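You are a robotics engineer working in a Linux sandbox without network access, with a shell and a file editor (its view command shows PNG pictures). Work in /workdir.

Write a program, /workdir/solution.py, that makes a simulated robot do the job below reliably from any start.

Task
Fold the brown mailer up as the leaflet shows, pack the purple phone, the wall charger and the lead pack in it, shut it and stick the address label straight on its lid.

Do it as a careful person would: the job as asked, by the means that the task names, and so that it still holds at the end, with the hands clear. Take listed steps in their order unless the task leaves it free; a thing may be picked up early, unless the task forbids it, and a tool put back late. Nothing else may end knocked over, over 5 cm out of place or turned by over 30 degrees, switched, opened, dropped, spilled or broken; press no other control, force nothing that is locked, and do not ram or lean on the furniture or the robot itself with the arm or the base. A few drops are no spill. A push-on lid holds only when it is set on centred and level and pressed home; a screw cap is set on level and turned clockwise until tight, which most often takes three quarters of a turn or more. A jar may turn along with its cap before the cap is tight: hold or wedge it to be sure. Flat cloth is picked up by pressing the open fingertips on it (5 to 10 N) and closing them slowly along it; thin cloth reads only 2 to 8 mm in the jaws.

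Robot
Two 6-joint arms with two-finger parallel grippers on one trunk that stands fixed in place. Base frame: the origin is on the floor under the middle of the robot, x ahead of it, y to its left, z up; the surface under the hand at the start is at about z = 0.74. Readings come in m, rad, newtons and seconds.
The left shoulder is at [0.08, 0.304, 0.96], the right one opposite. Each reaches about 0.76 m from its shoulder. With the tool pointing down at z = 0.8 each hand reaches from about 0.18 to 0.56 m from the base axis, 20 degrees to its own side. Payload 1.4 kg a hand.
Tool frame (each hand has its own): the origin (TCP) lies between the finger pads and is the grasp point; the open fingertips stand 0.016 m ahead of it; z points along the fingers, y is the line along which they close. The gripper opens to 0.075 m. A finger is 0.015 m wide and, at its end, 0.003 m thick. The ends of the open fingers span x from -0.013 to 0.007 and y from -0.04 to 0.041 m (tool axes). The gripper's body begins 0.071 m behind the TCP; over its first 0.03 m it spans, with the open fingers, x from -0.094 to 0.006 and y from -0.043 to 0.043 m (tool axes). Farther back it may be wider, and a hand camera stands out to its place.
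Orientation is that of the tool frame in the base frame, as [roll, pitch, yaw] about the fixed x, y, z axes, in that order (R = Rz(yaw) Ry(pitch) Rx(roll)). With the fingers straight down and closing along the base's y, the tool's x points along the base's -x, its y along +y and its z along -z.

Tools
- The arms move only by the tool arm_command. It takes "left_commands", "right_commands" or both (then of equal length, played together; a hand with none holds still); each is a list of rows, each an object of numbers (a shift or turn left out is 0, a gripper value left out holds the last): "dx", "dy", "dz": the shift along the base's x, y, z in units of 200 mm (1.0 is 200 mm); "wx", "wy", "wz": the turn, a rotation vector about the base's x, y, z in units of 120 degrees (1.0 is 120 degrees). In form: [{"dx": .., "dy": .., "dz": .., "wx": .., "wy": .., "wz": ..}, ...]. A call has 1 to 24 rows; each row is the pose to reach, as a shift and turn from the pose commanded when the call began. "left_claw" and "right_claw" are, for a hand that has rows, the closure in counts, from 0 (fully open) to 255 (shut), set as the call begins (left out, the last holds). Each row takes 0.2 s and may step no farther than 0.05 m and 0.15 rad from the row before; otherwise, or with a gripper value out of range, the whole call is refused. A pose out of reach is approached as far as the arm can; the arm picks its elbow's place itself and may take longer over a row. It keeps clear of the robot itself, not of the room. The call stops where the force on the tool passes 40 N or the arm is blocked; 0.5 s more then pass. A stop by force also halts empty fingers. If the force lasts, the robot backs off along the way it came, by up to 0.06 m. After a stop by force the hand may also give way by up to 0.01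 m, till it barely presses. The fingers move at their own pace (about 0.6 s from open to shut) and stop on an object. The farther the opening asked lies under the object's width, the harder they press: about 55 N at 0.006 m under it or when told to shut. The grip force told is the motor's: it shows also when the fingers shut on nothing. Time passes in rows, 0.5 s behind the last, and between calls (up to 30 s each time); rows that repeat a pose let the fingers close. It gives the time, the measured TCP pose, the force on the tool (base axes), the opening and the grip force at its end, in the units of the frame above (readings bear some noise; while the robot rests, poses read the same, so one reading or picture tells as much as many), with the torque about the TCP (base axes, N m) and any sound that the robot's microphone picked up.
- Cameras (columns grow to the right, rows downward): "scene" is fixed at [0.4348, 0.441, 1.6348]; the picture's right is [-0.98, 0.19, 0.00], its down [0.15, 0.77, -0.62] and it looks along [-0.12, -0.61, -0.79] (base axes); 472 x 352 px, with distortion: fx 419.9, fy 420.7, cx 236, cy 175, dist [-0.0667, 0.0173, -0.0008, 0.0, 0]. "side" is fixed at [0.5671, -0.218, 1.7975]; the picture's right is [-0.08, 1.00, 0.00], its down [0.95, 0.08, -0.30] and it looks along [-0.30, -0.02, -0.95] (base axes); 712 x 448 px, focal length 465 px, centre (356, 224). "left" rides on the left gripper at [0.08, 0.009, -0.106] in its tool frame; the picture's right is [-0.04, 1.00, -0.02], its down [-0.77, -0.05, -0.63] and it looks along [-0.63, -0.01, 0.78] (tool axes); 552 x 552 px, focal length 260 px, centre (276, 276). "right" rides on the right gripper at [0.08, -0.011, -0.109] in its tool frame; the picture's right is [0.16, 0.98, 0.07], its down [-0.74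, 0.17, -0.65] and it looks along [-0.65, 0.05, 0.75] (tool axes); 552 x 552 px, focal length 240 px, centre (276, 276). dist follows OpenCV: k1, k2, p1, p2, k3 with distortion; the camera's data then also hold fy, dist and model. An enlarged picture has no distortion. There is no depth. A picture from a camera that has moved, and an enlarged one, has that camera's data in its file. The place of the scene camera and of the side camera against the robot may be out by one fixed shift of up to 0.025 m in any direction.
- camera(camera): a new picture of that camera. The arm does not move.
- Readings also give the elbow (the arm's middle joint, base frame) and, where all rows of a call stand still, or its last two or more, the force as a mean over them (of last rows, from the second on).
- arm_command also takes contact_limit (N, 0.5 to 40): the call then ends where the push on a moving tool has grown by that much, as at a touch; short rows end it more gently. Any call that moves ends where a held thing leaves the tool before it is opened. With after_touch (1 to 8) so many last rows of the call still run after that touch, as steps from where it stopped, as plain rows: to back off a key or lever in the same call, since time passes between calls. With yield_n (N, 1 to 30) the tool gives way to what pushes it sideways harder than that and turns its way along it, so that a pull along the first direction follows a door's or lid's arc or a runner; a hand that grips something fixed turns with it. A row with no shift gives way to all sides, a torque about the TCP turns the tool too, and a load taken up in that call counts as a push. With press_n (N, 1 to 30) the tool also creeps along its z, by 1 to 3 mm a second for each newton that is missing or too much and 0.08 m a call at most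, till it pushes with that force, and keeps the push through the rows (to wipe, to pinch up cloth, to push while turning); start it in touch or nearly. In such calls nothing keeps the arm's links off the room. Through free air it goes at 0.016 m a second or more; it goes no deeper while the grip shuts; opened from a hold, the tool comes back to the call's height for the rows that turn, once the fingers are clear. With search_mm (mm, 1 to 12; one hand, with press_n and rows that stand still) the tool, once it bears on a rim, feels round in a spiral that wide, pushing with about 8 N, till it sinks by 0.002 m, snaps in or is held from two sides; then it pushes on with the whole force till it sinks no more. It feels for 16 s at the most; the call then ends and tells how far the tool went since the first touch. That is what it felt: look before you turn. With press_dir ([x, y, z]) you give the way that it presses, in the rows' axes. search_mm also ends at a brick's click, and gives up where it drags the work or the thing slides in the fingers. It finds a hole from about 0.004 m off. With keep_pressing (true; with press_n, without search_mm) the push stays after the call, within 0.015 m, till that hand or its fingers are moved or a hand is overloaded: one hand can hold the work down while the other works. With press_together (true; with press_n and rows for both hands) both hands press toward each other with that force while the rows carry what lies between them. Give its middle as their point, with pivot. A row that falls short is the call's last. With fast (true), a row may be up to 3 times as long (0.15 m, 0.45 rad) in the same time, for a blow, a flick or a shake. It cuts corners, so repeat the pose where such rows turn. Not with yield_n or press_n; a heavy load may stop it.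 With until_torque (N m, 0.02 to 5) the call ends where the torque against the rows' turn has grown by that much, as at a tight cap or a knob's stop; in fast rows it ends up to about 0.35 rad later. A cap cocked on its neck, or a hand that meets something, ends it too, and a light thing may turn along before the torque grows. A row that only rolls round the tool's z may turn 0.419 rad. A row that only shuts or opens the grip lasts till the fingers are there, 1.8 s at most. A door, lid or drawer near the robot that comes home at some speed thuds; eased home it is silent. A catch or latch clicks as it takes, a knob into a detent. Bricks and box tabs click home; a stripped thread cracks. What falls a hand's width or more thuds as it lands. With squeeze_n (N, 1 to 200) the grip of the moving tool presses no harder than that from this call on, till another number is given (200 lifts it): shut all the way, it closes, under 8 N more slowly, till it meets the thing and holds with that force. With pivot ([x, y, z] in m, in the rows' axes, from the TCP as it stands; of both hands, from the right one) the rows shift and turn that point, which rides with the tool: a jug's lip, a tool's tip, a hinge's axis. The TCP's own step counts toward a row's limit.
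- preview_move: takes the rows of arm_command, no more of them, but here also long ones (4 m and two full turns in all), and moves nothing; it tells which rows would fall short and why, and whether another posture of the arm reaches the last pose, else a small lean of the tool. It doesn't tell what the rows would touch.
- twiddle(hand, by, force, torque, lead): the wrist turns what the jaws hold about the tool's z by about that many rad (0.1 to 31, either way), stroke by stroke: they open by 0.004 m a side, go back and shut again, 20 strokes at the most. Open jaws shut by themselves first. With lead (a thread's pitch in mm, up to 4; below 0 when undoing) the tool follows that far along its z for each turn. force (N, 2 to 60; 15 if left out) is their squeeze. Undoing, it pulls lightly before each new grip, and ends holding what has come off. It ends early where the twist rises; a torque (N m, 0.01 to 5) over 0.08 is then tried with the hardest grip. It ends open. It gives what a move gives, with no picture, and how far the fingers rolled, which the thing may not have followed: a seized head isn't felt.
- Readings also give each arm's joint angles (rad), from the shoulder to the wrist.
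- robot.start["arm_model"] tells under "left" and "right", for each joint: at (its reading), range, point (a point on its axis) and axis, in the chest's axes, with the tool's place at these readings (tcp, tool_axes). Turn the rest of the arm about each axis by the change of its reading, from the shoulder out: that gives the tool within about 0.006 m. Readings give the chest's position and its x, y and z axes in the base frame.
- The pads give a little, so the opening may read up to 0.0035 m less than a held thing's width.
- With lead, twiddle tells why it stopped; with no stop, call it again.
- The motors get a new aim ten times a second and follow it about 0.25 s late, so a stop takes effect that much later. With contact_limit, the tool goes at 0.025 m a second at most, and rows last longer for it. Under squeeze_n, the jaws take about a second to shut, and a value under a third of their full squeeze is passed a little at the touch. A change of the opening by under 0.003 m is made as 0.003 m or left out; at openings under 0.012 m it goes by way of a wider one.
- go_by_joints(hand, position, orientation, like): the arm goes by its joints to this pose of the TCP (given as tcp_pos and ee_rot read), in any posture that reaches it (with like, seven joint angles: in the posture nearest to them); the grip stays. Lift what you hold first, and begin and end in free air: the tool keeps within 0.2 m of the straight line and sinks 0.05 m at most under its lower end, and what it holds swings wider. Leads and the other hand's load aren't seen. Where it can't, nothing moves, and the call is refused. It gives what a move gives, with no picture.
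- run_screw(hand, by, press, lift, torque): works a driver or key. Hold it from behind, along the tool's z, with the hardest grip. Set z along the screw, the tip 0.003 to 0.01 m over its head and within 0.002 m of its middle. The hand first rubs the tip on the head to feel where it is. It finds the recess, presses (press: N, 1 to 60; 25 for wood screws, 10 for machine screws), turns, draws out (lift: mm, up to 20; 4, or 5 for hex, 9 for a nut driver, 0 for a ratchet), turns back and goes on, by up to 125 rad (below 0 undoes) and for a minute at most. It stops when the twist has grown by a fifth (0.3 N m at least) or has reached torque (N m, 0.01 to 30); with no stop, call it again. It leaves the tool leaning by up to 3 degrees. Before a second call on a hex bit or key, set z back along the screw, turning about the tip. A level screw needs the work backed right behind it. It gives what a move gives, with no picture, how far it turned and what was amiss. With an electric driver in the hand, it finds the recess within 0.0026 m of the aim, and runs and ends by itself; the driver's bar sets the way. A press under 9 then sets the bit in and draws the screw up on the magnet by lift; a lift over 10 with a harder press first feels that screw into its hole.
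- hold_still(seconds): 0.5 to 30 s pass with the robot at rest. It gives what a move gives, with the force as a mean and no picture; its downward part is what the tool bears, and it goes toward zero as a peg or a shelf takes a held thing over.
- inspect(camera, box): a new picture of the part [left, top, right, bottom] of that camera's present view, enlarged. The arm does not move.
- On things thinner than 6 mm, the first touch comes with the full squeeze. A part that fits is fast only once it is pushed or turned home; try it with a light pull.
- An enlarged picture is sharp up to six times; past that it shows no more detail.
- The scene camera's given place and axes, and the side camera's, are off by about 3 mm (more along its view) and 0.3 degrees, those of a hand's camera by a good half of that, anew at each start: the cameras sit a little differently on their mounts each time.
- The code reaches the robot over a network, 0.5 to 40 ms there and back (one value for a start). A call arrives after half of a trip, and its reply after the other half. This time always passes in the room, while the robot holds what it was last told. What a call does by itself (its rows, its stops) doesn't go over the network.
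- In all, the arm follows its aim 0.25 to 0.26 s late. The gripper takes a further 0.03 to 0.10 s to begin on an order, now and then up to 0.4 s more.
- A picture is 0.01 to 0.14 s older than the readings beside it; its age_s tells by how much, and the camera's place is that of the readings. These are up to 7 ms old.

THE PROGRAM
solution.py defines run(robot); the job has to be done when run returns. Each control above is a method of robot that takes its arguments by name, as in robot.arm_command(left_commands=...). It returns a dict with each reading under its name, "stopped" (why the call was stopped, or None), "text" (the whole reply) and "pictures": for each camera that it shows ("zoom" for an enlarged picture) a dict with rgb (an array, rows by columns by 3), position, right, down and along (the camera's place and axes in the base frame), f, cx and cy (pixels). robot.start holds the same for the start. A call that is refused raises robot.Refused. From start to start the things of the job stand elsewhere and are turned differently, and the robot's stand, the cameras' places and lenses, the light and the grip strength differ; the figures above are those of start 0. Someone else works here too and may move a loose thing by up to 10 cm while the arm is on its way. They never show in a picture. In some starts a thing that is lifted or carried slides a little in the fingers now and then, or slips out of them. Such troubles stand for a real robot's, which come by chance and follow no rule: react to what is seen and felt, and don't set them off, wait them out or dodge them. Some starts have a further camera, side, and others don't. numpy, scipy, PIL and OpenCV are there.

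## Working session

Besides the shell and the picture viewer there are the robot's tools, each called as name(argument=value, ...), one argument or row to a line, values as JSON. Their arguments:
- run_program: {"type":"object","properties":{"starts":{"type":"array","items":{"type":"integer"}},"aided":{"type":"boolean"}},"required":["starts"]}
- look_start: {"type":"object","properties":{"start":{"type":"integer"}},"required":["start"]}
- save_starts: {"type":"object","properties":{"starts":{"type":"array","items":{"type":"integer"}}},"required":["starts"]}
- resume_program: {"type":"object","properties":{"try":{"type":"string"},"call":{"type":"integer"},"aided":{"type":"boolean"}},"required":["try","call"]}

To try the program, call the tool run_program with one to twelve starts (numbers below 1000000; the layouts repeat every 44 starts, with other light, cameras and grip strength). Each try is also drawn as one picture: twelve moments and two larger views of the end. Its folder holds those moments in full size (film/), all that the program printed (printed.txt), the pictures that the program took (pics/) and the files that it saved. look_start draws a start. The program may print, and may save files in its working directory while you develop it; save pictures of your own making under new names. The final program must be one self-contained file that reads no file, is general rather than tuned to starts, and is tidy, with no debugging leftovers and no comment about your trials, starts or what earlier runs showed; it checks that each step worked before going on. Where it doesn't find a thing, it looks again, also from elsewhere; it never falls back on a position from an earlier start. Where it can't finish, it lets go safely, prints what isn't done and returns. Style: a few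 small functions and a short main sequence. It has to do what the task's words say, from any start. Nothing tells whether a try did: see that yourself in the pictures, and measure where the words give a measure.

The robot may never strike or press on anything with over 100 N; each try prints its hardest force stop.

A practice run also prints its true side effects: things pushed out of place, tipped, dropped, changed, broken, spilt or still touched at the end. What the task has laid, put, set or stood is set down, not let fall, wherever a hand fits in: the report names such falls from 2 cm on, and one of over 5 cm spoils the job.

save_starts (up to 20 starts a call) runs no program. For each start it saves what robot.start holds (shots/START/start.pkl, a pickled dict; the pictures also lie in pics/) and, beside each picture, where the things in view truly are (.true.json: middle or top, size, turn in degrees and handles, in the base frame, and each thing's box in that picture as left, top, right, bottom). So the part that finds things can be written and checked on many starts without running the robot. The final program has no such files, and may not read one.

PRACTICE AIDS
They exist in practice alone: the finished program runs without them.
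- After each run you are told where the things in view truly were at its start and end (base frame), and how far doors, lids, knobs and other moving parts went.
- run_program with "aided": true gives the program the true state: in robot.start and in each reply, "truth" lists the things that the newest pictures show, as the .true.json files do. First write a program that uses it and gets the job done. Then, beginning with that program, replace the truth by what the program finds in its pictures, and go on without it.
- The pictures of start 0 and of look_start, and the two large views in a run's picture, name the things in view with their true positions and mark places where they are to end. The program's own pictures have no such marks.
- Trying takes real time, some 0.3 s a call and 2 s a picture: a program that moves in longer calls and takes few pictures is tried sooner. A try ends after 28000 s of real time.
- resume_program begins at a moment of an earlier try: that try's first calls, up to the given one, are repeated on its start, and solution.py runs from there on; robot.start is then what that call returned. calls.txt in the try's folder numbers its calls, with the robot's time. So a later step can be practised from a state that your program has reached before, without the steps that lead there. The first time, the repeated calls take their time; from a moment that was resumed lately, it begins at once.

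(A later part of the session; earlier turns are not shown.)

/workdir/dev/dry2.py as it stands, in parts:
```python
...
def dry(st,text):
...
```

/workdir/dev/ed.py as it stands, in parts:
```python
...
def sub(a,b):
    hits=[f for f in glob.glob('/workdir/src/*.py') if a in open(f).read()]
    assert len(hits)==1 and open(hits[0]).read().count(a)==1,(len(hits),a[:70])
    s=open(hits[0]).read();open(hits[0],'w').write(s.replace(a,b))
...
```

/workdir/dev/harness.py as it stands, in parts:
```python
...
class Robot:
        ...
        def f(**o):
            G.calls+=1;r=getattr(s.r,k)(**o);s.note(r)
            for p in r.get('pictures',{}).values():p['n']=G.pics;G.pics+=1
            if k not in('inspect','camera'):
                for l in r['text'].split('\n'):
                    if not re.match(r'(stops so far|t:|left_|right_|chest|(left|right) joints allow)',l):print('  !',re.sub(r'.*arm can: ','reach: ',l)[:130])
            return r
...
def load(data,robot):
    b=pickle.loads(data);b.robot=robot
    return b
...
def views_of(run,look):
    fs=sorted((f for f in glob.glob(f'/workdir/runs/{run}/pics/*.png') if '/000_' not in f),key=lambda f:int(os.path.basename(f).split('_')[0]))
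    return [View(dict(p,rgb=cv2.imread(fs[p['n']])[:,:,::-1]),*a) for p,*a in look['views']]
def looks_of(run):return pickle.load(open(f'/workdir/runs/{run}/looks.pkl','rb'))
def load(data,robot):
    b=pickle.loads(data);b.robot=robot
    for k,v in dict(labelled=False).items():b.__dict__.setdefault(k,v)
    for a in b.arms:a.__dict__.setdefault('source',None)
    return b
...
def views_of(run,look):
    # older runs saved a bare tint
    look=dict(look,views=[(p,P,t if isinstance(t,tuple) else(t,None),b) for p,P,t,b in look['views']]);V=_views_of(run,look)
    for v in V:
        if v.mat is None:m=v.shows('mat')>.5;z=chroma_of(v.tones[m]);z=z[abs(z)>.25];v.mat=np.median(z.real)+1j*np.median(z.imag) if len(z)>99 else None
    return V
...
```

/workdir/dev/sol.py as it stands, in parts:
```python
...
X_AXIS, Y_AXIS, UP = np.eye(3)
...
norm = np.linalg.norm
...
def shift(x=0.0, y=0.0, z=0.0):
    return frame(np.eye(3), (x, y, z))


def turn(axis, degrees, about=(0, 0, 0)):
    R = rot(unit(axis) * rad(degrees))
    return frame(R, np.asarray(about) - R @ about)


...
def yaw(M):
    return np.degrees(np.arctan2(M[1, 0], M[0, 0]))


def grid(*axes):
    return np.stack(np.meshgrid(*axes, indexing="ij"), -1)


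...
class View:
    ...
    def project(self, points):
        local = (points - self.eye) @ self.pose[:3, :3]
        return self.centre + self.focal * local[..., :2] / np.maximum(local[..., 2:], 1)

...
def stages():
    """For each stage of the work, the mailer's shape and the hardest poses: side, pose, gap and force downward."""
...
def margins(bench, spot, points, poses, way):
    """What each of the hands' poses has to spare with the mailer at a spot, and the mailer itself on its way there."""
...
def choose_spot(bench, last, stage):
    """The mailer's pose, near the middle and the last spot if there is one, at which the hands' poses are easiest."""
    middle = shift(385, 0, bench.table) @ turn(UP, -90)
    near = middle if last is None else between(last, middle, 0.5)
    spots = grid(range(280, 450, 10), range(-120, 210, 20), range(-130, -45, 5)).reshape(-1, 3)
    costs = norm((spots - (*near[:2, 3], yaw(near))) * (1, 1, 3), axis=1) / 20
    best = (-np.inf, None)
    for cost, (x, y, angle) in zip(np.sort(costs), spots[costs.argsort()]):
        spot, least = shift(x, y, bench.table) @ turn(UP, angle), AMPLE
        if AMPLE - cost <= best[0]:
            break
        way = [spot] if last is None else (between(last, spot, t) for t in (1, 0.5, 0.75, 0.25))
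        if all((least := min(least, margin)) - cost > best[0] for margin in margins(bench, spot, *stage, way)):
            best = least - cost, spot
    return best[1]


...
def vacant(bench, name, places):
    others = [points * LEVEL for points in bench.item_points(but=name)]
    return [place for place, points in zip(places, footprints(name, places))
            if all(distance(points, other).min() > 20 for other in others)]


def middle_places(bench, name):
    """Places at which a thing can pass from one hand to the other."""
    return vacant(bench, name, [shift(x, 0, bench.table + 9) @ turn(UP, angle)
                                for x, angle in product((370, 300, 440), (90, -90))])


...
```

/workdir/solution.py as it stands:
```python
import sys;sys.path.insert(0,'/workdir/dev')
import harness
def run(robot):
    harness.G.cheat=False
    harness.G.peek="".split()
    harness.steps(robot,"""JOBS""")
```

```bash
cd /workdir && sed -n 120,160p dev/harness.py; grep -E 'slide_al.*LOOK|lift_front.*LOOK|^==' runs/107_start326/log.txt | cut -c1-110 | head -24; grep -E 'slide_al.*LOOK|lift_front.*LOOK|^==' runs/095_start75/log.txt | cut -c1-110 | head -20; ./py - <<'E'
import pickle,numpy as np
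from sol import *
F=pickle.load(open('/workdir/dev/feet.pkl','rb'))
print([(s,*np.int32(F[s][:2,3]).tolist(),int(yaw(F[s]))) for s in range(44) if F[s][0,3]<625])
E
```

```text
PREP='calibrate_on_blank;map_room;find_items;plan_spots'
ALL='PREP;bring_blank;raise_front_wall;raise_back_wall;fold_left_side;fold_right_side;pack;fold_wings;fold_tuck;shut_lid;stick_label'
def steps(robot,text):
    text=text.replace('ALL',ALL).replace('PREP',PREP);b=begin(robot);open('new','w')
    try:
        for s in text.split(';'):
            s=s.strip();name,*args=s.split(' ',1);t=time.time()
            eval(f"{name}(b,{''.join(args)})",vars(sol),dict(b=b));save(b,s);print(f'== #{G.moved} {s} t{G.t:.0f} {tstate()}')
    except Trouble as e:print('TROUBLE',G.moved,e);save(b,'trouble')
    except Exception:print(traceback.format_exc()[-700:])
def views_of(run,look):
    fs=sorted((f for f in glob.glob(f'/workdir/runs/{run}/pics/*.png') if '/000_' not in f),key=lambda f:int(os.path.basename(f).split('_')[0]))
    return [View(dict(p,rgb=cv2.imread(fs[p['n']])[:,:,::-1]),*a) for p,*a in look['views']]
def looks_of(run):return pickle.load(open(f'/workdir/runs/{run}/looks.pkl','rb'))
def load(data,robot):
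    b=pickle.loads(data);b.robot=robot
    for k,v in dict(labelled=False).items():b.__dict__.setdefault(k,v)
    for a in b.arms:a.__dict__.setdefault('source',None)
    return b
def verdict():
    if 'brown mailer' not in G.truth:return
    B=inv(tpose());o=[]
    for n in('purple phone','lead pack','wall charger','address label'):
        if n in G.truth:P=B@tpose(n);o.append(f"{n.split()[-1][:5]} {fmt([*P[:3,3],yaw(P)])}"+(f" t{G.truth[n]['tilt']}" if G.truth[n].get('tilt',0)>3 else ''))
    print('END',f't{G.t:.0f}',' | '.join(o),'|',fmt(tangles()[1:]))
def JOBS(b,first=0,last=9):
    # the real main sequence, with a saved state after each step
    def logged(f):
        def g(b):
            try:f(b)
            except (Trouble,b.robot.Refused):print('TROUBLE in',f.__name__,G.moved,end=' ');save(b,'trouble');raise
            save(b,f.__name__);print(f'== #{G.moved} {f.__name__} t{G.t:.0f} {tstate()}')
        return g
    for name,fs in list(JOB.items())[first:last]:
        if not achieve(b,tuple(map(logged,fs))):print('GAVE UP',name);break
    verdict()
sol.JOBS=JOBS
_load=load
def load(data,robot):
    b=_load(data,robot)
    if b.box:b.box.__dict__.setdefault('latched',b.__dict__.get('latched',[]))
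== #49 calibrate_on_blank t95 [299 -156 -86] 
== #59 map_room t104 [299 -156 -86] 
== #59 find_items t104 [299 -156 -86] 
== #59 plan_spots t104 [299 -156 -86] 
#118 bring_bla/slide_alon20 LOOK12 [299 -156 -86] : e0 -0 -1  q0.90 ~
#127 bring_bla/slide_alon28 LOOK13 [289 -2 -86] : e4 1 -2  q0.89 ~
#134 bring_bla/slide_alon20 LOOK14 [289 -2 -86] : e3 1 -2  q0.91 ~
#143 bring_bla/slide_alon28 LOOK15 [326 79 -73] : e5 -1 -1  q0.87 ~
#150 bring_bla/slide_alon20 LOOK16 [326 79 -73] : e6 -1 -1  q0.86 ~
#159 bring_bla/slide_alon28 LOOK17 [319 104 -66] : e6 -0 -2  q0.86 ~
#166 bring_bla/slide_alon20 LOOK18 [319 104 -66] : e6 -0 -2  q0.84 ~
#174 bring_bla/slide_alon28 LOOK19 [321 103 -66] : e5 -0 -1  q0.84 ~
#211 raise_fro/lift_front4 LOOK22 [321 103 -66] : e5 0 -1  q0.74 ~
#223 raise_fro/lift_front15 LOOK23 [321 102 -66] : e5 1 -1  q0.71 ~
#230 bring_bla/slide_alon20 LOOK24 [321 102 -66] : e5 1 -1  q0.81 ~
#238 bring_bla/slide_alon28 LOOK25 [321 102 -65] : e5 -0 -2  q0.79 ~
#245 bring_bla/slide_alon20 LOOK26 [321 102 -65] : e6 1 -2  q0.81 ~
#253 bring_bla/slide_alon28 LOOK27 [321 102 -65] : e6 0 -2  q0.80 ~
#259 raise_fro/lift_front4 LOOK28 [321 102 -65] : e6 1 -2  q0.76 ~
#271 raise_fro/lift_front15 LOOK29 [320 101 -65] : e6 1 -2  q0.71 ~
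#278 bring_bla/slide_alon20 LOOK30 [320 101 -65] : e6 0 -2  q0.78 ~
#286 bring_bla/slide_alon28 LOOK31 [320 101 -65] : e6 0 -2  q0.77 ~
#293 bring_bla/slide_alon20 LOOK32 [320 101 -65] : e6 1 -2  q0.77 ~
#301 bring_bla/slide_alon28 LOOK33 [320 101 -65] : e6 0 -2  q0.77 ~
== #47 calibrate_on_blank t97 [261 -41 -93] 
== #57 map_room t106 [261 -41 -93] 
== #57 find_items t106 [261 -41 -93] 
== #57 plan_spots t106 [261 -41 -93] 
#131 bring_bla/slide_alon16 LOOK13 [261 -41 -93] : e0 0 0  q0.70 ~F94
#139 bring_bla/slide_alon24 LOOK14 [323 -7 -74] : e-0 1 1  q0.94 ~
#145 bring_bla/slide_alon16 LOOK15 [323 -7 -74] : e-0 0 0  q0.94 ~
#153 bring_bla/slide_alon24 LOOK16 [328 -5 -70] : e-1 1 -0  q0.94 ~
#159 raise_fro/lift_front4 LOOK17 [328 -5 -70] : e-1 2 0  q0.87 ~
#170 raise_fro/lift_front14 LOOK18 [326 -5 -70] : e0 2 -0  q0.83 ~
#175 raise_fro/lift_front4 LOOK19 [326 -5 -70] : e0 2 -0  q0.84 ~
#186 raise_fro/lift_front14 LOOK20 [330 -4 -71] : e-0 2 0  q0.85 ~
#191 raise_fro/lift_front4 LOOK21 [330 -4 -71] : e0 2 0  q0.85 ~
#202 raise_fro/lift_front14 LOOK22 [329 -5 -71] : e-1 1 0  q0.84 ~
== #232 raise_front_wall t341 [316 18 -86] 
== #282 raise_back_wall t394 [379 -2 -84] 
== #375 raise_front_wall t518 [353 -6 -91] 
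== #375 raise_back_wall t518 [353 -6 -91] 
== #453 raise_front_wall t611 [368 -2 -89] 
== #453 raise_back_wall t611 [368 -2 -89] 
[(0, 440, -402, -41), (5, 608, 64, 0), (12, 621, -216, -8), (18, 609, -88, 1), (21, 587, -35, -7), (27, 589, -272, -6), (31, 609, -85, 3)]
```

```bash
cd /workdir && cat dev/spots.py | head -30; cat > /tmp/t2.py <<'E'
import sys;sys.path.insert(0,'/workdir/dev')
from dry2 import *
import io,contextlib
def one(st):
    with contextlib.redirect_stdout(io.StringIO()):b=dry(st,'quick')
    S=stages();f=lambda P:'%d,%d,%d'%(*P[:2,3].round(),round(yaw(P)))
    return f'{st:2d} '+' '.join(f(P)+':%.0f'%min(margins(b,P,*S[n],[P])) for n,P in b.spots.items() if n in('front lift','front crease','left roll','right flap','lid'))
from multiprocessing import Pool
with Pool(2) as p:print('\n'.join(p.map(one,range(44),1)))
E
rm -f /tmp/spots*.pkl; time ./py /tmp/t2.py
```

```text
from lay2 import *
import sol,time
FEET=pickle.load(open("/workdir/dev/feet.pkl","rb"))
def bench_of(st):
    class Rb:start=util.start(st)
    b=Bench(Rb());l=layout(st);b.box=Mailer(l['box']);b.table=l['box'][2,3];b.overview=lambda **k:[]
    for a in b.arms:a.mount=shift(*a.points[0])@nudge(np.r_[0,0,0,0,-.012,0])@shift(*-a.points[0])
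    sol.find_leaflet=lambda *a:np.vstack([block(FEET[st%44]@turn(Y_AXIS,15)@shift(z=160),0,420,320),block(FEET[st%44]@shift(55),110,450,0)])
    sol.find_mat=lambda *a:(1,l['mat']);sol.find_feeder=sol.find_label=lambda *a:(2,l['label']);map_room(b);b.items=l['items'];return b
def one(st):
    S=stages();b=bench_of(st);t=time.time();plan_spots(b);o='';L=b.spots['front lift']
    for n,B in b.spots.items():
        P,H=S[n];e=list(margins(b,B,P,H,[B]+[between(L,B,t) for t in(.25,.5,.75)]));L=B
        i=np.argmin(e);o+=f"|{B[0,3]/10:.0f},{B[1,3]/10:.0f},{-yaw(B):.0f}"+(f" {min(e):.0f}@{i if i<len(H) else 'mfwww'[i-len(H)]}" if min(e)<6 else '')
    return f'{st} {time.time()-t:.0f}s {o}'
if __name__=='__main__':
    from multiprocessing import Pool
    with Pool(2) as p:print('\n'.join(p.map(one,list(map(int,sys.argv[1:])) or range(44),1)))
 0 390,0,-90:42 380,0,-95:17 380,0,-90:24 380,0,-90:37 390,0,-90:18
 1 350,0,-80:18 340,0,-90:23 360,20,-100:20 370,40,-90:22 380,20,-90:19
 2 390,0,-90:41 370,0,-95:26 380,0,-85:29 380,0,-85:45 380,0,-85:19
 3 380,20,-80:44 340,40,-90:36 380,0,-85:32 380,0,-90:24 390,0,-90:16
 4 390,0,-90:42 380,0,-95:16 370,0,-95:15 370,0,-90:28 380,0,-90:16
 5 310,-40,-65:7 280,-20,-80:23 360,0,-95:19 360,-20,-90:18 390,0,-95:15
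 6 390,0,-90:43 380,0,-95:19 380,0,-85:23 380,0,-90:37 400,0,-90:18
 7 400,0,-90:17 380,0,-95:18 380,0,-85:32 380,0,-85:44 390,0,-90:15
 8 380,40,-95:17 370,40,-95:23 350,100,-105:14 370,80,-95:14 380,20,-90:15
 9 390,0,-90:22 380,0,-95:20 380,40,-90:16 370,20,-90:18 400,0,-90:15
10 330,60,-70:12 320,60,-85:22 390,140,-85:17 330,200,-75:11 390,40,-85:15
11 410,0,-95:15 380,0,-95:17 360,20,-105:16 380,60,-95:17 390,20,-90:17
12 350,20,-75:16 320,20,-90:44 380,0,-85:28 380,0,-85:45 380,0,-85:20
13 340,0,-75:16 340,20,-90:16 380,0,-85:30 380,20,-85:21 380,20,-85:17
14 390,0,-90:33 380,0,-95:19 380,0,-85:31 380,0,-85:44 400,0,-90:16
15 370,20,-90:24 380,20,-95:16 370,80,-80:15 400,120,-100:16 400,20,-90:16
16 400,-20,-80:14 380,0,-95:19 380,0,-85:23 380,0,-90:37 400,0,-90:18
17 380,-20,-85:15 370,-20,-95:24 380,0,-85:31 380,0,-85:44 400,0,-90:18
18 340,200,-80:15 280,180,-85:16 380,0,-90:38 380,0,-90:38 400,0,-90:17
19 360,40,-85:19 350,60,-90:24 350,20,-110:15 360,20,-90:19 380,20,-90:16
20 390,0,-90:28 380,0,-95:19 380,0,-85:22 380,0,-85:29 400,0,-90:17
21 320,120,-65:6 280,120,-80:21 360,20,-110:18 370,80,-95:14 400,20,-90:18
22 420,0,-90:21 380,0,-95:18 380,0,-85:31 380,0,-90:37 390,0,-90:15
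23 420,0,-85:16 380,0,-95:19 380,0,-85:31 380,0,-85:35 400,0,-90:16
24 370,0,-85:13 360,0,-95:20 380,0,-85:32 380,20,-85:30 390,20,-85:15
25 330,40,-65:16 320,40,-85:21 390,100,-85:15 400,140,-70:16 400,20,-85:16
26 380,0,-90:15 370,0,-95:31 380,20,-90:15 380,20,-90:28 400,20,-90:18
27 360,20,-80:19 320,20,-85:18 380,0,-85:29 380,40,-95:15 400,20,-90:17
28 430,-40,-95:15 400,-20,-100:27 390,0,-85:22 390,0,-85:32 390,0,-90:19
29 410,0,-90:20 380,0,-95:19 380,0,-85:19 380,0,-85:22 400,0,-90:16
30 330,120,-70:12 320,100,-85:17 390,200,-85:14 360,180,-95:4 370,40,-90:15
31 340,200,-80:13 280,200,-85:9 380,0,-90:38 390,20,-75:15 390,20,-85:15
32 390,0,-90:18 380,20,-95:25 350,0,-100:16 380,0,-95:24 400,0,-90:17
33 350,-60,-70:15 340,-40,-90:15 380,20,-90:18 380,20,-90:26 390,20,-90:17
34 360,0,-90:14 350,20,-90:20 340,40,-110:15 380,80,-95:15 390,20,-90:15
35 420,0,-85:16 380,0,-95:20 380,0,-85:32 380,0,-85:38 410,0,-90:20
36 360,-20,-85:15 350,-20,-95:20 370,0,-95:17 380,20,-90:38 390,20,-90:17
37 430,-20,-90:15 410,0,-100:23 390,0,-85:23 380,0,-90:23 390,0,-90:18
38 430,0,-90:17 410,0,-100:21 390,0,-85:15 380,0,-90:27 380,0,-90:19
39 340,40,-75:14 350,60,-90:16 390,80,-85:19 390,160,-80:16 380,20,-85:16
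40 400,0,-90:18 380,0,-95:16 380,0,-85:31 380,0,-85:40 380,0,-85:16
41 400,20,-90:15 380,20,-95:21 370,0,-95:19 380,0,-90:38 380,0,-90:18
42 360,20,-85:17 350,20,-90:16 390,40,-85:19 420,100,-75:15 390,20,-85:23
43 390,0,-90:17 380,0,-95:19 380,0,-85:18 380,20,-95:18 390,20,-95:15
real	1m25.876s
user	2m49.114s
sys	0m0.180s
```

```bash
cd /workdir && ./py - <<'E'
from ed import *
sub("""    return vacant(bench, name, [shift(x, 0, bench.table + 9) @ turn(UP, angle)
                                for x, angle in product((370, 300, 440), (90, -90))])""",
"""    return vacant(bench, name, [shift(x, y, bench.table + 9) @ turn(UP, angle)
                                for y, x, angle in product((0, 60, -60), (370, 300, 440), (90, -90))])""")
sub("""    spots = grid(range(280, 450, 10), range(-120, 210, 20), range(-130, -45, 5)).reshape(-1, 3)
""","""    spots = grid(range(280, 450, 10), range(-120, 130 if last is None else 210, 20), range(-130, -45, 5)).reshape(-1, 3)
""")
E
./build; (./py dev/dry2.py "quick;raise_front_wall;raise_back_wall;fold_left_side;fold_right_side;place_for_packing;pack;fold_wings;fold_tuck;shut_lid;stick_label" 18 25 31 35 36 37 38 39 40 41 42 43 62 69 75 106 113 119 > /tmp/dry_all.txt 2>&1); cat /tmp/dry_all.txt
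```

```text
18 LsRLLRLLL  
25 LssLRRRLRR  
35 RsLRLL  
31 RLLssRRsRRR BEAMr hold17 16 
36 LLsLLL  
37 LLsLLLL  
38 RLsRLL  
40 LrLsRRrrLR  
39 LsLLLLL  
41 LsLLLLL  
42 LLLsRRRL  
43 LLsLLRL ITEMl raise_back10 1; ITEMl raise_back13 1 
62 LsRLLRLLL  
69 LLssLRRRLRR  
75 LLLssRRRsRRR BEAMr hold17 16 
106 LsRLRLLL  
119 RLLssRRsRRR BEAMr hold17 16 
113 LLssLRRRLRR  
```

```bash
cd /workdir && cp -r src old/src_119 && cp dev/sol.py solution.py
```

```text
(no output)
```

run_program(
  starts=[401,411,413,420],
)

```text
start 401: the program ran to its end; ended at 1918 s after 1472 calls; force stops 1, the hardest at 40 N; side effects: none; picture: runs/119_start401/film.png
truly, at the start (base frame, m): brown mailer middle [0.248, -0.024, 0.746], turned -93.0 degrees; purple phone middle [0.413, 0.185, 0.752], turned 92.0 degrees; brown mailer inside top [0.252, -0.025, 0.747], turned -93.0 degrees; wall charger middle [0.442, 0.327, 0.753], turned -63.0 degrees; lead pack middle [0.31, 0.298, 0.753], turned 178.0 degrees; address label middle [0.502, -0.301, 0.82], turned -116.0 degrees; brown mailer back wall middle [0.335, -0.029, 0.746], turned to -0.0 degrees (shut 90.0, open 0.0); brown mailer left inner wall middle [0.258, 0.164, 0.746], turned to 0.0 degrees (shut 90.0, open 0.0); brown mailer front wall middle [0.162, -0.02, 0.746], turned to 0.0 degrees (shut 90.0, open 0.0); brown mailer left wall top middle [0.256, 0.131, 0.746], turned to 0.0 degrees (shut 90.0, open 0.0); brown mailer left outer wall middle [0.254, 0.098, 0.746], turned to -0.0 degrees (shut 90.0, open 0.0); brown mailer right outer wall middle [0.243, -0.146, 0.746], turned to -0.0 degrees (shut 90.0, open 0.0); brown mailer left back ear middle [0.339, 0.085, 0.746], turned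 to 0.0 degrees (shut 90.0, open 0.0); brown mailer right back ear middle [0.328, -0.141, 0.746], turned to 0.0 degrees (shut 90.0, open 0.0); brown mailer left front ear middle [0.169, 0.093, 0.746], turned to -0.0 degrees (shut 90.0, open 0.0); brown mailer right front ear middle [0.158, -0.133, 0.746], turned to -0.0 degrees (shut 90.0, open 0.0)
truly, at the end (base frame, m): brown mailer middle [0.378, 0.013, 0.746], turned -79.0 degrees; purple phone middle [0.355, 0.014, 0.754], turned -172.0 degrees; brown mailer inside top [0.382, 0.014, 0.747], turned -79.0 degrees; wall charger middle [0.357, 0.006, 0.786], turned -82.0 degrees; lead pack middle [0.355, 0.014, 0.77], turned 97.0 degrees; address label middle [0.502, -0.301, 0.82], turned -116.0 degrees; brown mailer left lid wing middle [0.359, 0.091, 0.82], turned to 95.0 degrees (shut 90.0, open 0.0); brown mailer left wall top middle [0.361, 0.1, 0.808], turned to 86.7 degrees (shut 90.0, open 0.0); brown mailer tuck flap middle [0.318, 0.001, 0.858], turned to 56.7 degrees (shut 90.0, open 0.0); brown mailer right lid wing middle [0.389, -0.066, 0.82], turned to 96.7 degrees (shut 90.0, open 0.0); brown mailer left front ear middle [0.331, 0.094, 0.775], turned to 89.5 degrees (shut 90.0, open 0.0); brown mailer left outer wall middle [0.361, 0.102, 0.777], turned to 89.6 degrees (shut 90.0, open 0.0); brown mailer left inner wall middle [0.362, 0.097, 0.778], turned to 92.6 degrees (shut 90.0, open 0.0); brown mailer right wall top middle [0.395, -0.074, 0.808], turned to 86.9 degrees (shut 90.0, open 0.0); brown mailer left back ear middle [0.392, 0.106, 0.775], turned to 89.5 degrees (shut 90.0, open 0.0); brown mailer lid middle [0.388, 0.015, 0.839], turned to 55.4 degrees (shut 90.0, open 0.0)
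truly, parts that move: brown mailer back wall turns from 90 (shut) to 0 (open) degrees: -0 at the start, -0.8 to 147.8 on the way, 90.8 at the end; brown mailer left inner wall turns from 90 (shut) to 0 (open) degrees: 0 at the start, 0 to 99.5 on the way, 92.6 at the end; brown mailer front wall turns from 90 (shut) to 0 (open) degrees: 0 at the start, 0 to 150.5 on the way, 90.6 at the end; brown mailer left wall top turns from 90 (shut) to 0 (open) degrees: 0 at the start, 0 to 103.6 on the way, 86.7 at the end; brown mailer left outer wall turns from 90 (shut) to 0 (open) degrees: -0 at the start, -0.2 to 90.4 on the way, 89.6 at the end; brown mailer right outer wall turns from 90 (shut) to 0 (open) degrees: -0 at the start, -0 to 90.4 on the way, 89.6 at the end; brown mailer left back ear turns from 90 (shut) to 0 (open) degrees: 0 at the start, -26.5 to 144.7 on the way, 89.5 at the end; brown mailer right back ear turns from 90 (shut) to 0 (open) degrees: 0 at the start, -5 to 152.2 on the way, 89.5 at the end
Trouble: stopped in row 2 (right hand): the force on the tool passed its limit at 40 N (the readings are from after the stop); the commanded pose is now the measured one
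Trouble: the lid is not shut
Trouble: the lid is not shut
Trouble: the lid is not shut
Trouble: the lid is not shut
Trouble: the lid's wings do not stay folded
Trouble: the lid's wings do not stay folded
Not done: shutting it, sticking the label on

start 411: the program ran to its end; ended at 1003 s after 723 calls; force stops 0; side effects: none; picture: runs/119_start411/film.png
truly, at the start (base frame, m): brown mailer middle [0.294, 0.102, 0.744], turned -98.0 degrees; purple phone middle [0.369, 0.315, 0.753], turned 81.0 degrees; brown mailer inside top [0.298, 0.101, 0.745], turned -98.0 degrees; wall charger middle [0.594, 0.213, 0.751], turned -27.0 degrees; lead pack middle [0.48, 0.25, 0.751], turned -91.0 degrees; address label middle [0.402, -0.292, 0.818], turned -98.0 degrees; brown mailer right wall top middle [0.273, -0.052, 0.744], turned to -0.0 degrees (shut 90.0, open 0.0); brown mailer right outer wall middle [0.277, -0.019, 0.744], turned to -0.0 degrees (shut 90.0, open 0.0); brown mailer right inner wall middle [0.268, -0.085, 0.744], turned to -0.0 degrees (shut 90.0, open 0.0); brown mailer right front ear middle [0.194, 0.001, 0.744], turned to -0.0 degrees (shut 90.0, open 0.0); brown mailer right back ear middle [0.363, -0.022, 0.744], turned to 0.0 degrees (shut 90.0, open 0.0); brown mailer front wall middle [0.208, 0.113, 0.744], turned to -0.0 degrees (shut 90.0, open 0.0); brown mailer left wall top middle [0.315, 0.256, 0.744], turned to -0.0 degrees (shut 90.0, open 0.0); brown mailer left outer wall middle [0.31, 0.223, 0.744], turned to 0.0 degrees (shut 90.0, open 0.0); brown mailer left inner wall middle [0.319, 0.288, 0.744], turned to -0.0 degrees (shut 90.0, open 0.0); brown mailer back wall middle [0.38, 0.09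, 0.744], turned to 0.0 degrees (shut 90.0, open 0.0)
truly, at the end (base frame, m): brown mailer middle [0.368, 0.024, 0.744], turned -90.0 degrees; purple phone middle [0.364, 0.026, 0.753], turned -2.0 degrees; brown mailer inside top [0.372, 0.024, 0.745], turned -90.0 degrees; wall charger middle [0.371, 0.017, 0.784], turned -93.0 degrees; lead pack middle [0.369, 0.021, 0.768], turned 88.0 degrees; address label middle [0.367, -0.01, 0.806], turned -98.0 degrees; blue lead middle [0.275, -0.464, 0.746]; blue phone plug middle [0.385, -0.449, 0.748], turned -97.0 degrees; blue usb plug middle [0.379, -0.505, 0.748], turned -97.0 degrees; label feeder middle [0.442, -0.297, 0.781], turned -98.0 degrees; black lead middle [0.26, -0.577, 0.746]; black banana plug middle [0.374, -0.562, 0.749], turned -97.0 degrees; black banana plug middle [0.367, -0.618, 0.749], turned -97.0 degrees; brown mailer left wall top middle [0.368, 0.113, 0.807], turned to 87.8 degrees (shut 90.0, open 0.0); brown mailer left front ear middle [0.336, 0.113, 0.774], turned to 89.5 degrees (shut 90.0, open 0.0); brown mailer left outer wall middle [0.368, 0.115, 0.776], turned to 89.6 degrees (shut 90.0, open 0.0)
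truly, parts that move: brown mailer right wall top turns from 90 (shut) to 0 (open) degrees: -0 at the start, -0 to 103.9 on the way, 88.8 at the end; brown mailer right outer wall turns from 90 (shut) to 0 (open) degrees: -0 at the start, -0 to 90.4 on the way, 89.6 at the end; brown mailer right inner wall turns from 90 (shut) to 0 (open) degrees: -0 at the start, -0.1 to 105.8 on the way, 90.5 at the end; brown mailer right front ear turns from 90 (shut) to 0 (open) degrees: -0 at the start, -18 to 154.1 on the way, 89.5 at the end; brown mailer right back ear turns from 90 (shut) to 0 (open) degrees: 0 at the start, -5.5 to 149.8 on the way, 89.5 at the end; brown mailer front wall turns from 90 (shut) to 0 (open) degrees: -0 at the start, -0 to 149 on the way, 89.2 at the end; brown mailer left wall top turns from 90 (shut) to 0 (open) degrees: -0 at the start, -0 to 103.3 on the way, 87.8 at the end; brown mailer left outer wall turns from 90 (shut) to 0 (open) degrees: 0 at the start, 0 to 90.4 on the way, 89.6 at the end
Done.

start 413: the program ran to its end; ended at 927 s after 695 calls; force stops 1, the hardest at 40 N; side effects: none; picture: runs/119_start413/film.png
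truly, at the start (base frame, m): brown mailer middle [0.371, 0.044, 0.741], turned -80.0 degrees; purple phone middle [0.529, 0.235, 0.749], turned 54.0 degrees; brown mailer inside top [0.375, 0.045, 0.742], turned -80.0 degrees; wall charger middle [0.369, 0.293, 0.748], turned 158.0 degrees; lead pack middle [0.546, 0.323, 0.748], turned 58.0 degrees; address label middle [0.62, -0.244, 0.815], turned -120.0 degrees; blue lead middle [0.397, -0.524, 0.742]; brown mailer left inner wall middle [0.339, 0.229, 0.741], turned to 0.0 degrees (shut 90.0, open 0.0); brown mailer left wall top middle [0.345, 0.197, 0.741], turned to 0.0 degrees (shut 90.0, open 0.0); brown mailer left outer wall middle [0.351, 0.164, 0.741], turned to 0.0 degrees (shut 90.0, open 0.0); brown mailer left front ear middle [0.268, 0.141, 0.741], turned to -0.0 degrees (shut 90.0, open 0.0); brown mailer left back ear middle [0.436, 0.17, 0.741], turned to 0.0 degrees (shut 90.0, open 0.0); blue phone plug middle [0.502, -0.488, 0.744], turned -85.0 degrees; black lead middle [0.404, -0.638, 0.742]; blue usb plug middle [0.507, -0.544, 0.745], turned -85.0 degrees; brown mailer front wall middle [0.286, 0.029, 0.741], turned to 0.0 degrees (shut 90.0, open 0.0)
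truly, at the end (base frame, m): brown mailer middle [0.355, -0.007, 0.741], turned -97.0 degrees; purple phone middle [0.342, -0.007, 0.75], turned -8.0 degrees; brown mailer inside top [0.359, -0.008, 0.742], turned -97.0 degrees; wall charger middle [0.345, 0.008, 0.781], turned 83.0 degrees; lead pack middle [0.342, -0.005, 0.765], turned -99.0 degrees; address label middle [0.354, -0.037, 0.802], turned -98.0 degrees; blue lead middle [0.397, -0.524, 0.742]; blue phone plug middle [0.502, -0.488, 0.744], turned -85.0 degrees; black lead middle [0.404, -0.638, 0.742]; brown mailer right wall top middle [0.344, -0.095, 0.803], turned to 87.3 degrees (shut 90.0, open 0.0); blue usb plug middle [0.507, -0.544, 0.745], turned -85.0 degrees; brown mailer left wall top middle [0.366, 0.081, 0.803], turned to 87.2 degrees (shut 90.0, open 0.0); brown mailer right outer wall middle [0.344, -0.098, 0.772], turned to 89.6 degrees (shut 90.0, open 0.0); brown mailer right front ear middle [0.313, -0.091, 0.771], turned to 89.5 degrees (shut 90.0, open 0.0); brown mailer left front ear middle [0.335, 0.085, 0.771], turned to 89.5 degrees (shut 90.0, open 0.0); brown mailer right inner wall middle [0.345, -0.093, 0.773], turned to 92.6 degrees (shut 90.0, open 0.0)
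truly, parts that move: brown mailer left inner wall turns from 90 (shut) to 0 (open) degrees: 0 at the start, 0 to 107.9 on the way, 92.5 at the end; brown mailer left wall top turns from 90 (shut) to 0 (open) degrees: 0 at the start, 0 to 103.3 on the way, 87.2 at the end; brown mailer left outer wall turns from 90 (shut) to 0 (open) degrees: 0 at the start, -0.3 to 90.4 on the way, 89.6 at the end; brown mailer left front ear turns from 90 (shut) to 0 (open) degrees: -0 at the start, -23.8 to 153.1 on the way, 89.5 at the end; brown mailer left back ear turns from 90 (shut) to 0 (open) degrees: 0 at the start, -27.7 to 147.2 on the way, 89.5 at the end; brown mailer front wall turns from 90 (shut) to 0 (open) degrees: 0 at the start, 0 to 151.5 on the way, 89.3 at the end; brown mailer right inner wall turns from 90 (shut) to 0 (open) degrees: -0 at the start, -0 to 96.6 on the way, 92.6 at the end; brown mailer right front ear turns from 90 (shut) to 0 (open) degrees: -0 at the start, -23.8 to 150.8 on the way, 89.5 at the end
Trouble: stopped in row 1 (right hand): the force on the tool passed its limit at 40 N (the readings are from after the stop); the commanded pose is now the measured one
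Done.

start 420: the program ran to its end; ended at 979 s after 698 calls; force stops 0; side effects: none; picture: runs/119_start420/film.png
truly, at the start (base frame, m): brown mailer middle [0.355, -0.114, 0.746], turned -104.0 degrees; purple phone middle [0.303, 0.224, 0.752], turned 108.0 degrees; brown mailer inside top [0.359, -0.115, 0.747], turned -104.0 degrees; wall charger middle [0.525, 0.205, 0.753], turned 35.0 degrees; lead pack middle [0.521, 0.119, 0.753], turned -163.0 degrees; address label middle [0.376, -0.429, 0.82], turned -112.0 degrees; brown mailer right front ear middle [0.246, -0.204, 0.746], turned to -0.0 degrees (shut 90.0, open 0.0); brown mailer front wall middle [0.271, -0.094, 0.746], turned to 0.0 degrees (shut 90.0, open 0.0); brown mailer right outer wall middle [0.326, -0.233, 0.746], turned to -0.0 degrees (shut 90.0, open 0.0); brown mailer right wall top middle [0.319, -0.265, 0.746], turned to 0.0 degrees (shut 90.0, open 0.0); brown mailer right inner wall middle [0.311, -0.297, 0.746], turned to 0.0 degrees (shut 90.0, open 0.0); brown mailer right back ear middle [0.411, -0.244, 0.746], turned to 0.0 degrees (shut 90.0, open 0.0); brown mailer back wall middle [0.44, -0.135, 0.746], turned to -0.0 degrees (shut 90.0, open 0.0); brown mailer left front ear middle [0.3, 0.016, 0.746], turned to -0.0 degrees (shut 90.0, open 0.0); brown mailer left outer wall middle [0.385, 0.004, 0.746], turned to -0.0 degrees (shut 90.0, open 0.0); brown mailer left back ear middle [0.465, -0.025, 0.746], turned to 0.0 degrees (shut 90.0, open 0.0)
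truly, at the end (base frame, m): brown mailer middle [0.368, -0.005, 0.746], turned -95.0 degrees; purple phone middle [0.355, -0.008, 0.754], turned -6.0 degrees; brown mailer inside top [0.372, -0.005, 0.747], turned -95.0 degrees; wall charger middle [0.357, -0.017, 0.786], turned -94.0 degrees; lead pack middle [0.357, -0.009, 0.77], turned 82.0 degrees; address label middle [0.365, -0.038, 0.807], turned -101.0 degrees; label feeder middle [0.414, -0.445, 0.782], turned -112.0 degrees; blue lead middle [0.37, -0.596, 0.747]; blue phone plug middle [0.476, -0.564, 0.749], turned -88.0 degrees; brown mailer right wall top middle [0.361, -0.093, 0.808], turned to 87.5 degrees (shut 90.0, open 0.0); brown mailer right front ear middle [0.329, -0.091, 0.775], turned to 89.5 degrees (shut 90.0, open 0.0); brown mailer right outer wall middle [0.361, -0.096, 0.777], turned to 89.6 degrees (shut 90.0, open 0.0); brown mailer left wall top middle [0.376, 0.083, 0.808], turned to 87.1 degrees (shut 90.0, open 0.0); brown mailer right inner wall middle [0.361, -0.091, 0.777], turned to 92.6 degrees (shut 90.0, open 0.0); brown mailer right lid wing middle [0.361, -0.085, 0.782], turned to 95.5 degrees (shut 90.0, open 0.0); blue usb plug middle [0.478, -0.62, 0.749], turned -88.0 degrees
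truly, parts that move: brown mailer right front ear turns from 90 (shut) to 0 (open) degrees: -0 at the start, -16.9 to 152.5 on the way, 89.5 at the end; brown mailer front wall turns from 90 (shut) to 0 (open) degrees: 0 at the start, 0 to 148.6 on the way, 89.3 at the end; brown mailer right outer wall turns from 90 (shut) to 0 (open) degrees: -0 at the start, -0 to 90.4 on the way, 89.6 at the end; brown mailer right wall top turns from 90 (shut) to 0 (open) degrees: 0 at the start, 0 to 104 on the way, 87.5 at the end; brown mailer right inner wall turns from 90 (shut) to 0 (open) degrees: 0 at the start, 0 to 105.5 on the way, 92.6 at the end; brown mailer right back ear turns from 90 (shut) to 0 (open) degrees: 0 at the start, -6 to 151.7 on the way, 89.5 at the end; brown mailer back wall turns from 90 (shut) to 0 (open) degrees: -0 at the start, -1.2 to 148.4 on the way, 91 at the end; brown mailer left front ear turns from 90 (shut) to 0 (open) degrees: -0 at the start, -16.9 to 153.8 on the way, 89.5 at the end
Done.
```

View /workdir/runs/119_start401/film.png

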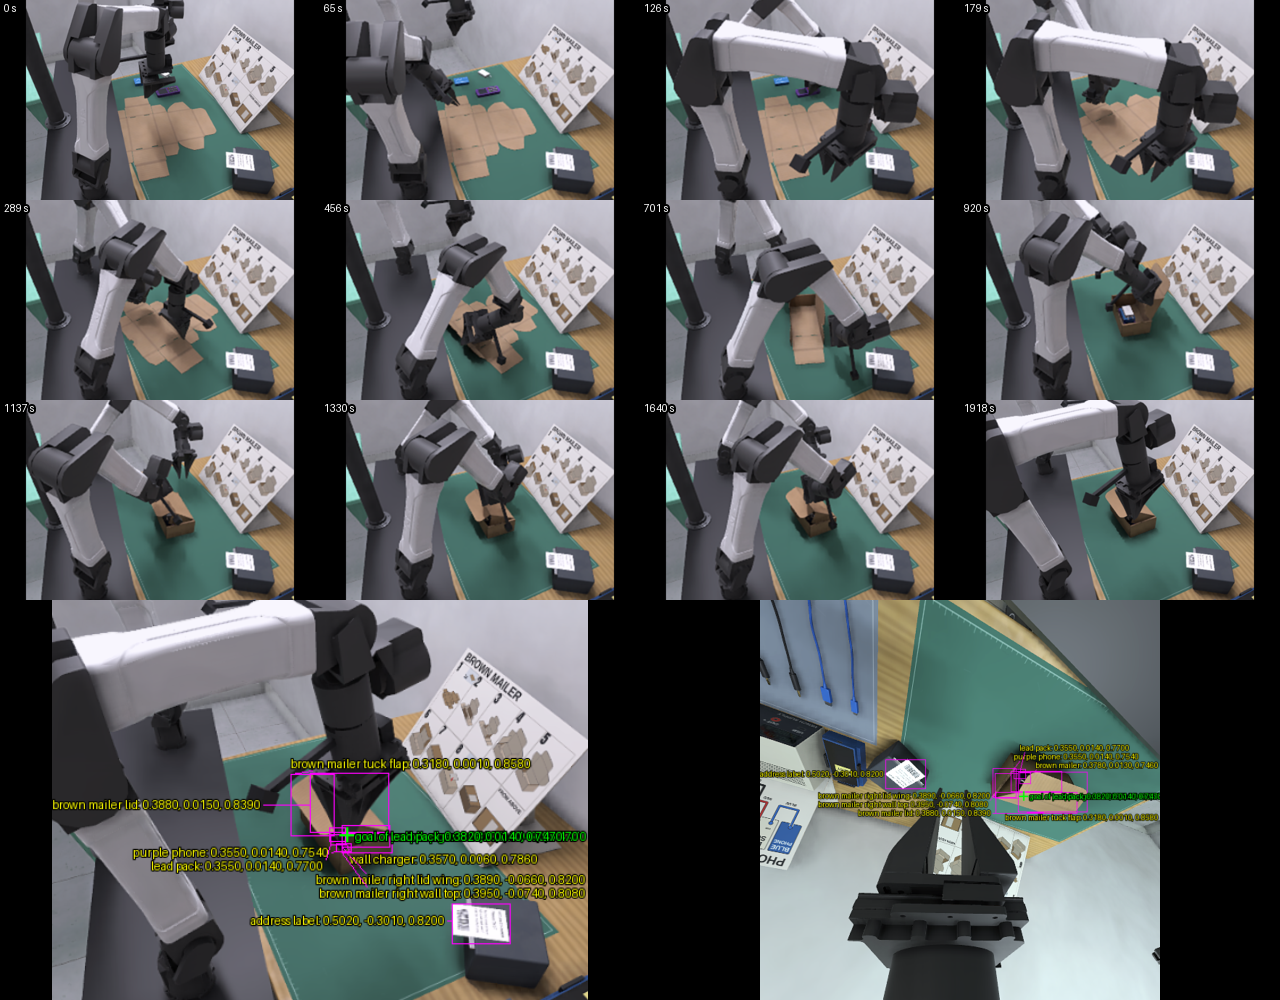

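```bash
cd /workdir && ls runs/119_start401 runs/119_start401/pics | head -20; ls runs/119_start401/pics | wc -l; grep -n -i "stop" runs/119_start401/calls.txt | head; sed -n 700,706p runs/119_start401/calls.txt | cut -c1-200; cat dev/pics.py dev/see.py; grep -h '^END' runs/11[0-8]*/log.txt runs/107*/log.txt | sed 's/.*label/label/' | cut -c1-24 | tr '\n' ';'
```

```text
runs/119_start401:
calls.txt
film
film.png
pics
printed.txt
solution.py

runs/119_start401/pics:
000_left.json
000_left.png
000_right.json
000_right.png
000_scene.json
000_scene.png
000_side.json
000_side.png
004_zoom.json
004_zoom.png
005_zoom.json
1464
700 949.5 s inspect
701 949.5 s inspect
702 949.6 s inspect
703 949.6 s inspect
704 954.9 s arm_command
705 955.8 s arm_command
706 959.2 s arm_command
# ./py dev/pics.py RUN "indices" width cols
import glob,os,cv2,sys,numpy as np
run,idx,w,cols=sys.argv[1],eval(sys.argv[2]),int(sys.argv[3]),int(sys.argv[4])
fs=sorted(glob.glob(f'/workdir/runs/{run}/pics/*.png'),key=lambda f:int(os.path.basename(f).split('_')[0]));ims=[]
for i in idx:
    im=cv2.imread(fs[i]);k=w/max(im.shape[:2]);im=cv2.resize(im,None,fx=k,fy=k,interpolation=cv2.INTER_AREA);ims.append(np.pad(im,((0,w-im.shape[0]),(0,w-im.shape[1]),(0,0))))
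ims+=[0*ims[0]]*(-len(ims)%cols);cv2.imwrite('/tmp/m.png',np.vstack([np.hstack(ims[i:i+cols]) for i in range(0,len(ims),cols)]))
# ./py dev/see.py RUN look,look [cams] [width]: the looks' pictures with the true (green) model drawn on
from harness import *
def overlay(v,box,im,col,k):
    for p in PARTS:
        P=box.rim(*p)[:,0];ok=box.trace(v.eye,P,PARTS)[0]<3
        for x in v.project(P[ok]):cv2.circle(im,tuple(np.int32((x+.5)*k*16)),12,col,-1,cv2.LINE_AA,4)
def see(run,looks,cams=None,w=330,boxes=None,cols=5):
    run=glob.glob(f'/workdir/runs/{run}*')[0].split('/')[-1];L=looks_of(run);ims=[]
    for i in looks:
        for j,v in enumerate(views_of(run,L[i])):
            if cams and str(j) not in cams:continue
            im=np.uint8(np.clip((v.rgb-8)/255,0,1)**.8*255)[:,:,::-1];k=w/max(im.shape[:2]);im=cv2.resize(im,None,fx=k,fy=k,interpolation=cv2.INTER_AREA)
            if boxes:overlay(v,boxes[i],im,(0,0,255),k)
            ims.append(np.pad(im,((0,w-im.shape[0]),(0,w-im.shape[1]),(0,0))))
    cols=min(cols,len(ims));ims+=[0*ims[0]]*(-len(ims)%cols);cv2.imwrite('/tmp/m.png',np.vstack([np.hstack(ims[i:i+cols]) for i in range(0,len(ims),cols)]))
if __name__=='__main__':a=sys.argv+[None]*3;see(a[1],eval(a[2]+','),a[3],int(a[4] or 330),cols=int(a[5] or 4))
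label 28 -0 61 1 | 89 91;label 31 -0 62 0 | 89 91;label 30 -5 61 -3 | 89 9;label 24 2 62 4 | 89 91 ;label 33 0 61 -2 | 89 91;label 501 -39 74 -14 | 8;label 30 6 62 -2 | 89 91;label 29 7 61 -1 | 89 91;label 29 0 62 4 | 89 91 ;label 294 116 74 -19 | 8;label 31 3 62 -4 | 89 91;label 31 2 61 5 | 89 91 ;label 30 9 62 9 | 89 91 ;label 31 2 62 0 | 89 91 ;label 399 -25 74 32 | 86;label 270 374 74 17 | 0 ;
```

```bash
cd /workdir && cat > dev/labbudget.py <<'E'
from harness import *
w=lambda a:(a+90)%180-90
for run in sorted(sum([glob.glob(f'/workdir/runs/{r}_*') for r in sys.argv[1:]],[])):
    run=run.split('/')[-1]
    try:L=looks_of(run)
    except Exception:continue
    o=[]
    for l in L:
        if 'label' in l['where'] or 'stick' in l['where']:
            T=l['truth'];lab,box=T['address label'],T['brown mailer']
            if l['kind']=='label':o.append(f"{l['where'].split('/')[0][:7]} seen{w(yaw(l['pose'])-lab['yaw']):+.0f} rel{w(lab['yaw']-box['yaw']):+.0f}{'' if 'address label' in l['fresh'] else '?'} t{lab.get('tilt',0):.0f} B{box['yaw']:.0f}")
    print(run[4:],' | '.join(o))
E
./py dev/labbudget.py 107 118; grep -E 'lay_label|take_label|LABEL' runs/107_start326/log.txt | cut -c1-150 | tail -22
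```

```text
start310 take_la seen+1 rel+18 t0 B-94 | label_s seen-1 rel+6 t38 B-94 | label_s seen-2 rel+7 t38 B-94 | label_s seen+12 rel+6 t38 B-94 | stick_l seen+1 rel+4 t2 B-94
start315 
start317 take_la seen-1 rel+20 t0 B-86 | label_s seen+0 rel-6 t38 B-86 | label_s seen+1 rel-6 t38 B-86 | label_s seen-5 rel-6 t38 B-86 | stick_l seen+1 rel-4 t2 B-86
start318 take_la seen-0 rel+24 t0 B-98 | label_s seen-4 rel+7 t38 B-98 | label_s seen-4 rel+7 t38 B-98 | label_s seen+19 rel+6 t38 B-98 | stick_l seen+1 rel+5 t2 B-98
start326 take_la seen-2 rel+46 t0 B-93 | label_s seen-12 rel+5 t36 B-93 | label_s seen-11 rel+4 t36 B-93 | label_s seen+70 rel+4 t36 B-93 | stick_l seen-2 rel+9 t2 B-93
start333 take_la seen-0 rel-17 t0 B-87 | label_s seen+3 rel+0 t38 B-87 | label_s seen+3 rel+0 t38 B-87 | label_s seen-17 rel-1 t38 B-87 | stick_l seen-1 rel+0 t2 B-87
start338 
start348 
start226 take_la seen-0 rel-39 t0 B-87 | label_s seen+3 rel+0 t39 B-87 | label_s seen+3 rel+0 t39 B-87 | label_s seen-9 rel+0 t39 B-87 | stick_l seen+2 rel+1 t2 B-87
start315 take_la seen-1 rel-1 t0 B-98 | label_s seen+1 rel+0 t39 B-98 | label_s seen-3 rel+0 t39 B-98 | label_s seen-3 rel+0 t39 B-98 | stick_l seen+1 rel+0 t2 B-99
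start348 take_la seen+2 rel-14 t0 B-96 | label_s seen-1 rel-1 t39 B-96 | label_s seen+4 rel-2 t39 B-96 | label_s seen-8 rel-3 t39 B-96 | stick_l seen+2 rel-3 t2 B-96
start354 take_la seen+1 rel+13 t0 B-89 | label_s seen-2 rel+8 t38 B-89 | label_s seen-4 rel+7 t38 B-89 | label_s seen+6 rel+7 t38 B-89 | stick_l seen+1 rel+4 t2 B-89
start361 take_la seen-1 rel+25 t0 B-91 | label_s seen+4 rel-6 t38 B-91 | label_s seen+4 rel-6 t38 B-91 | label_s seen+31 rel-6 t38 B-91 | stick_l seen+0 rel-2 t2 B-92
start364 
start372 take_la seen+2 rel-3 t0 B-103 | label_s seen+1 rel+0 t39 B-103 | label_s seen+4 rel-2 t39 B-103 | label_s seen+2 rel-2 t39 B-103 | stick_l seen+1 rel-2 t2 B-103
start375 take_la seen-0 rel-40 t0 B-82 | label_s seen+24 rel+0 t38 B-82 | label_s seen+24 rel+0 t38 B-82 | label_s seen-20 rel-1 t38 B-82 | stick_l seen+1 rel-1 t2 B-82
#63 LABEL4 0.86 e1 10 -1
#794 LABEL88 0.94 e1 8 -2
#795 stick_lab/take_label19 |r g28/0 f0 -1 1 p467 143 74
#796 stick_lab/take_label20 |r g17/0 f0 1 1 p467 140 71
#797 stick_lab/take_label22 |r g13/1 f0 0 1 p466 139 71
#798 stick_lab/take_label22 |r g5/0 f1 2 -2 p470 153 94
#799 stick_lab/take_label22 |r g0/50 f0 -1 0 p469 152 89
#800 stick_lab/take_label24 |r g0/50 f0 -1 1 p467 131 161
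#806 stick_lab/lay_label4 LOOK89 [370 4 -93] : e3 -2 -1 rw-35 q0.78 ~lw81
#810 LABEL90 0.12 e-35 49 -12
#815 LABEL91 0.11 e-35 49 -11
#819 LABEL92 0.20 e-354 365 70
#820 stick_lab/lay_label8 |r g0/50 f0 0 0 p32 -26 74
#822 stick_lab/lay_label10 |l g0/40 f-3 0 -1 p43 28 64
#823 stick_lab/lay_label11 |r g12/0 f0 0 0 p31 -27 72
#824 stick_lab/lay_label13 |r g12/0 f1 1 -1 p31 -58 76
#825 stick_lab/lay_label14 [369 5 -93] |r g12/0 f0 1 0 p122 -61 121|l g0/41 f-1 1 3 p38 23 79
#852 LABEL95 0.92 e-2 -1 -2
```

```bash
cd /workdir && cat > dev/labsee.py <<'E'
from harness import *
ims=[];w=300
for run in sys.argv[1:]:
    L=looks_of(run);l=[l for l in L if l['kind']=='label' and l['where'].startswith('label_s')][0]
    t=l['truth']['address label'];c=np.array(t['centre'])*1e3+l['W'];print(t)
    vs=views_of(run,l)
    for v in vs:
        im=np.uint8(np.clip(v.rgb-8,0,255))[:,:,::-1].copy();p=v.project(c);r=v.focal*110/norm(c-v.eye)
        cv2.circle(im,tuple(np.int32(p)),2,(0,0,255),-1)
        k=w/2/r;ims.append(cv2.warpAffine(im,np.array([[k,0,w/2-k*p[0]],[0,k,w/2-k*p[1]]]),(w,w)))
    ims+=[0*ims[0]]*(4-len(vs))
cv2.imwrite('/tmp/m.png',np.vstack([np.hstack(ims[i:i+4]) for i in range(0,len(ims),4)]))
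E
./py dev/labsee.py 107_start326 118_start354 118_start226; grep -h LABEL runs/118*/log.txt | awk '{printf "%s ",$3}'
```

```text
{'name': 'address label', 'centre': [0.387, -0.024, 0.862], 'size': [0.06, 0.085, 0.0], 'yaw': -88.0, 'tilt': 36, 'foot_top_z': [0.832, 0.892]}
{'name': 'address label', 'centre': [0.394, -0.02, 0.854], 'size': [0.06, 0.085, 0.0], 'yaw': -81.0, 'tilt': 38, 'foot_top_z': [0.826, 0.883]}
{'name': 'address label', 'centre': [0.372, -0.037, 0.86], 'size': [0.06, 0.085, 0.0], 'yaw': -87.0, 'tilt': 39, 'foot_top_z': [0.834, 0.886]}
0.84 0.80 0.19 0.01 0.24 0.82 0.85 0.90 0.24 0.15 0.31 0.89 0.88 0.79 0.17 0.05 0.11 0.68 0.90 0.91 0.15 0.15 0.44 0.90 0.78 0.90 0.11 0.11 0.19 0.93 0.86 0.87 0.92 0.28 0.15 0.22 0.93 0.86 0.89 0.19 0.19 0.32 0.91 
```

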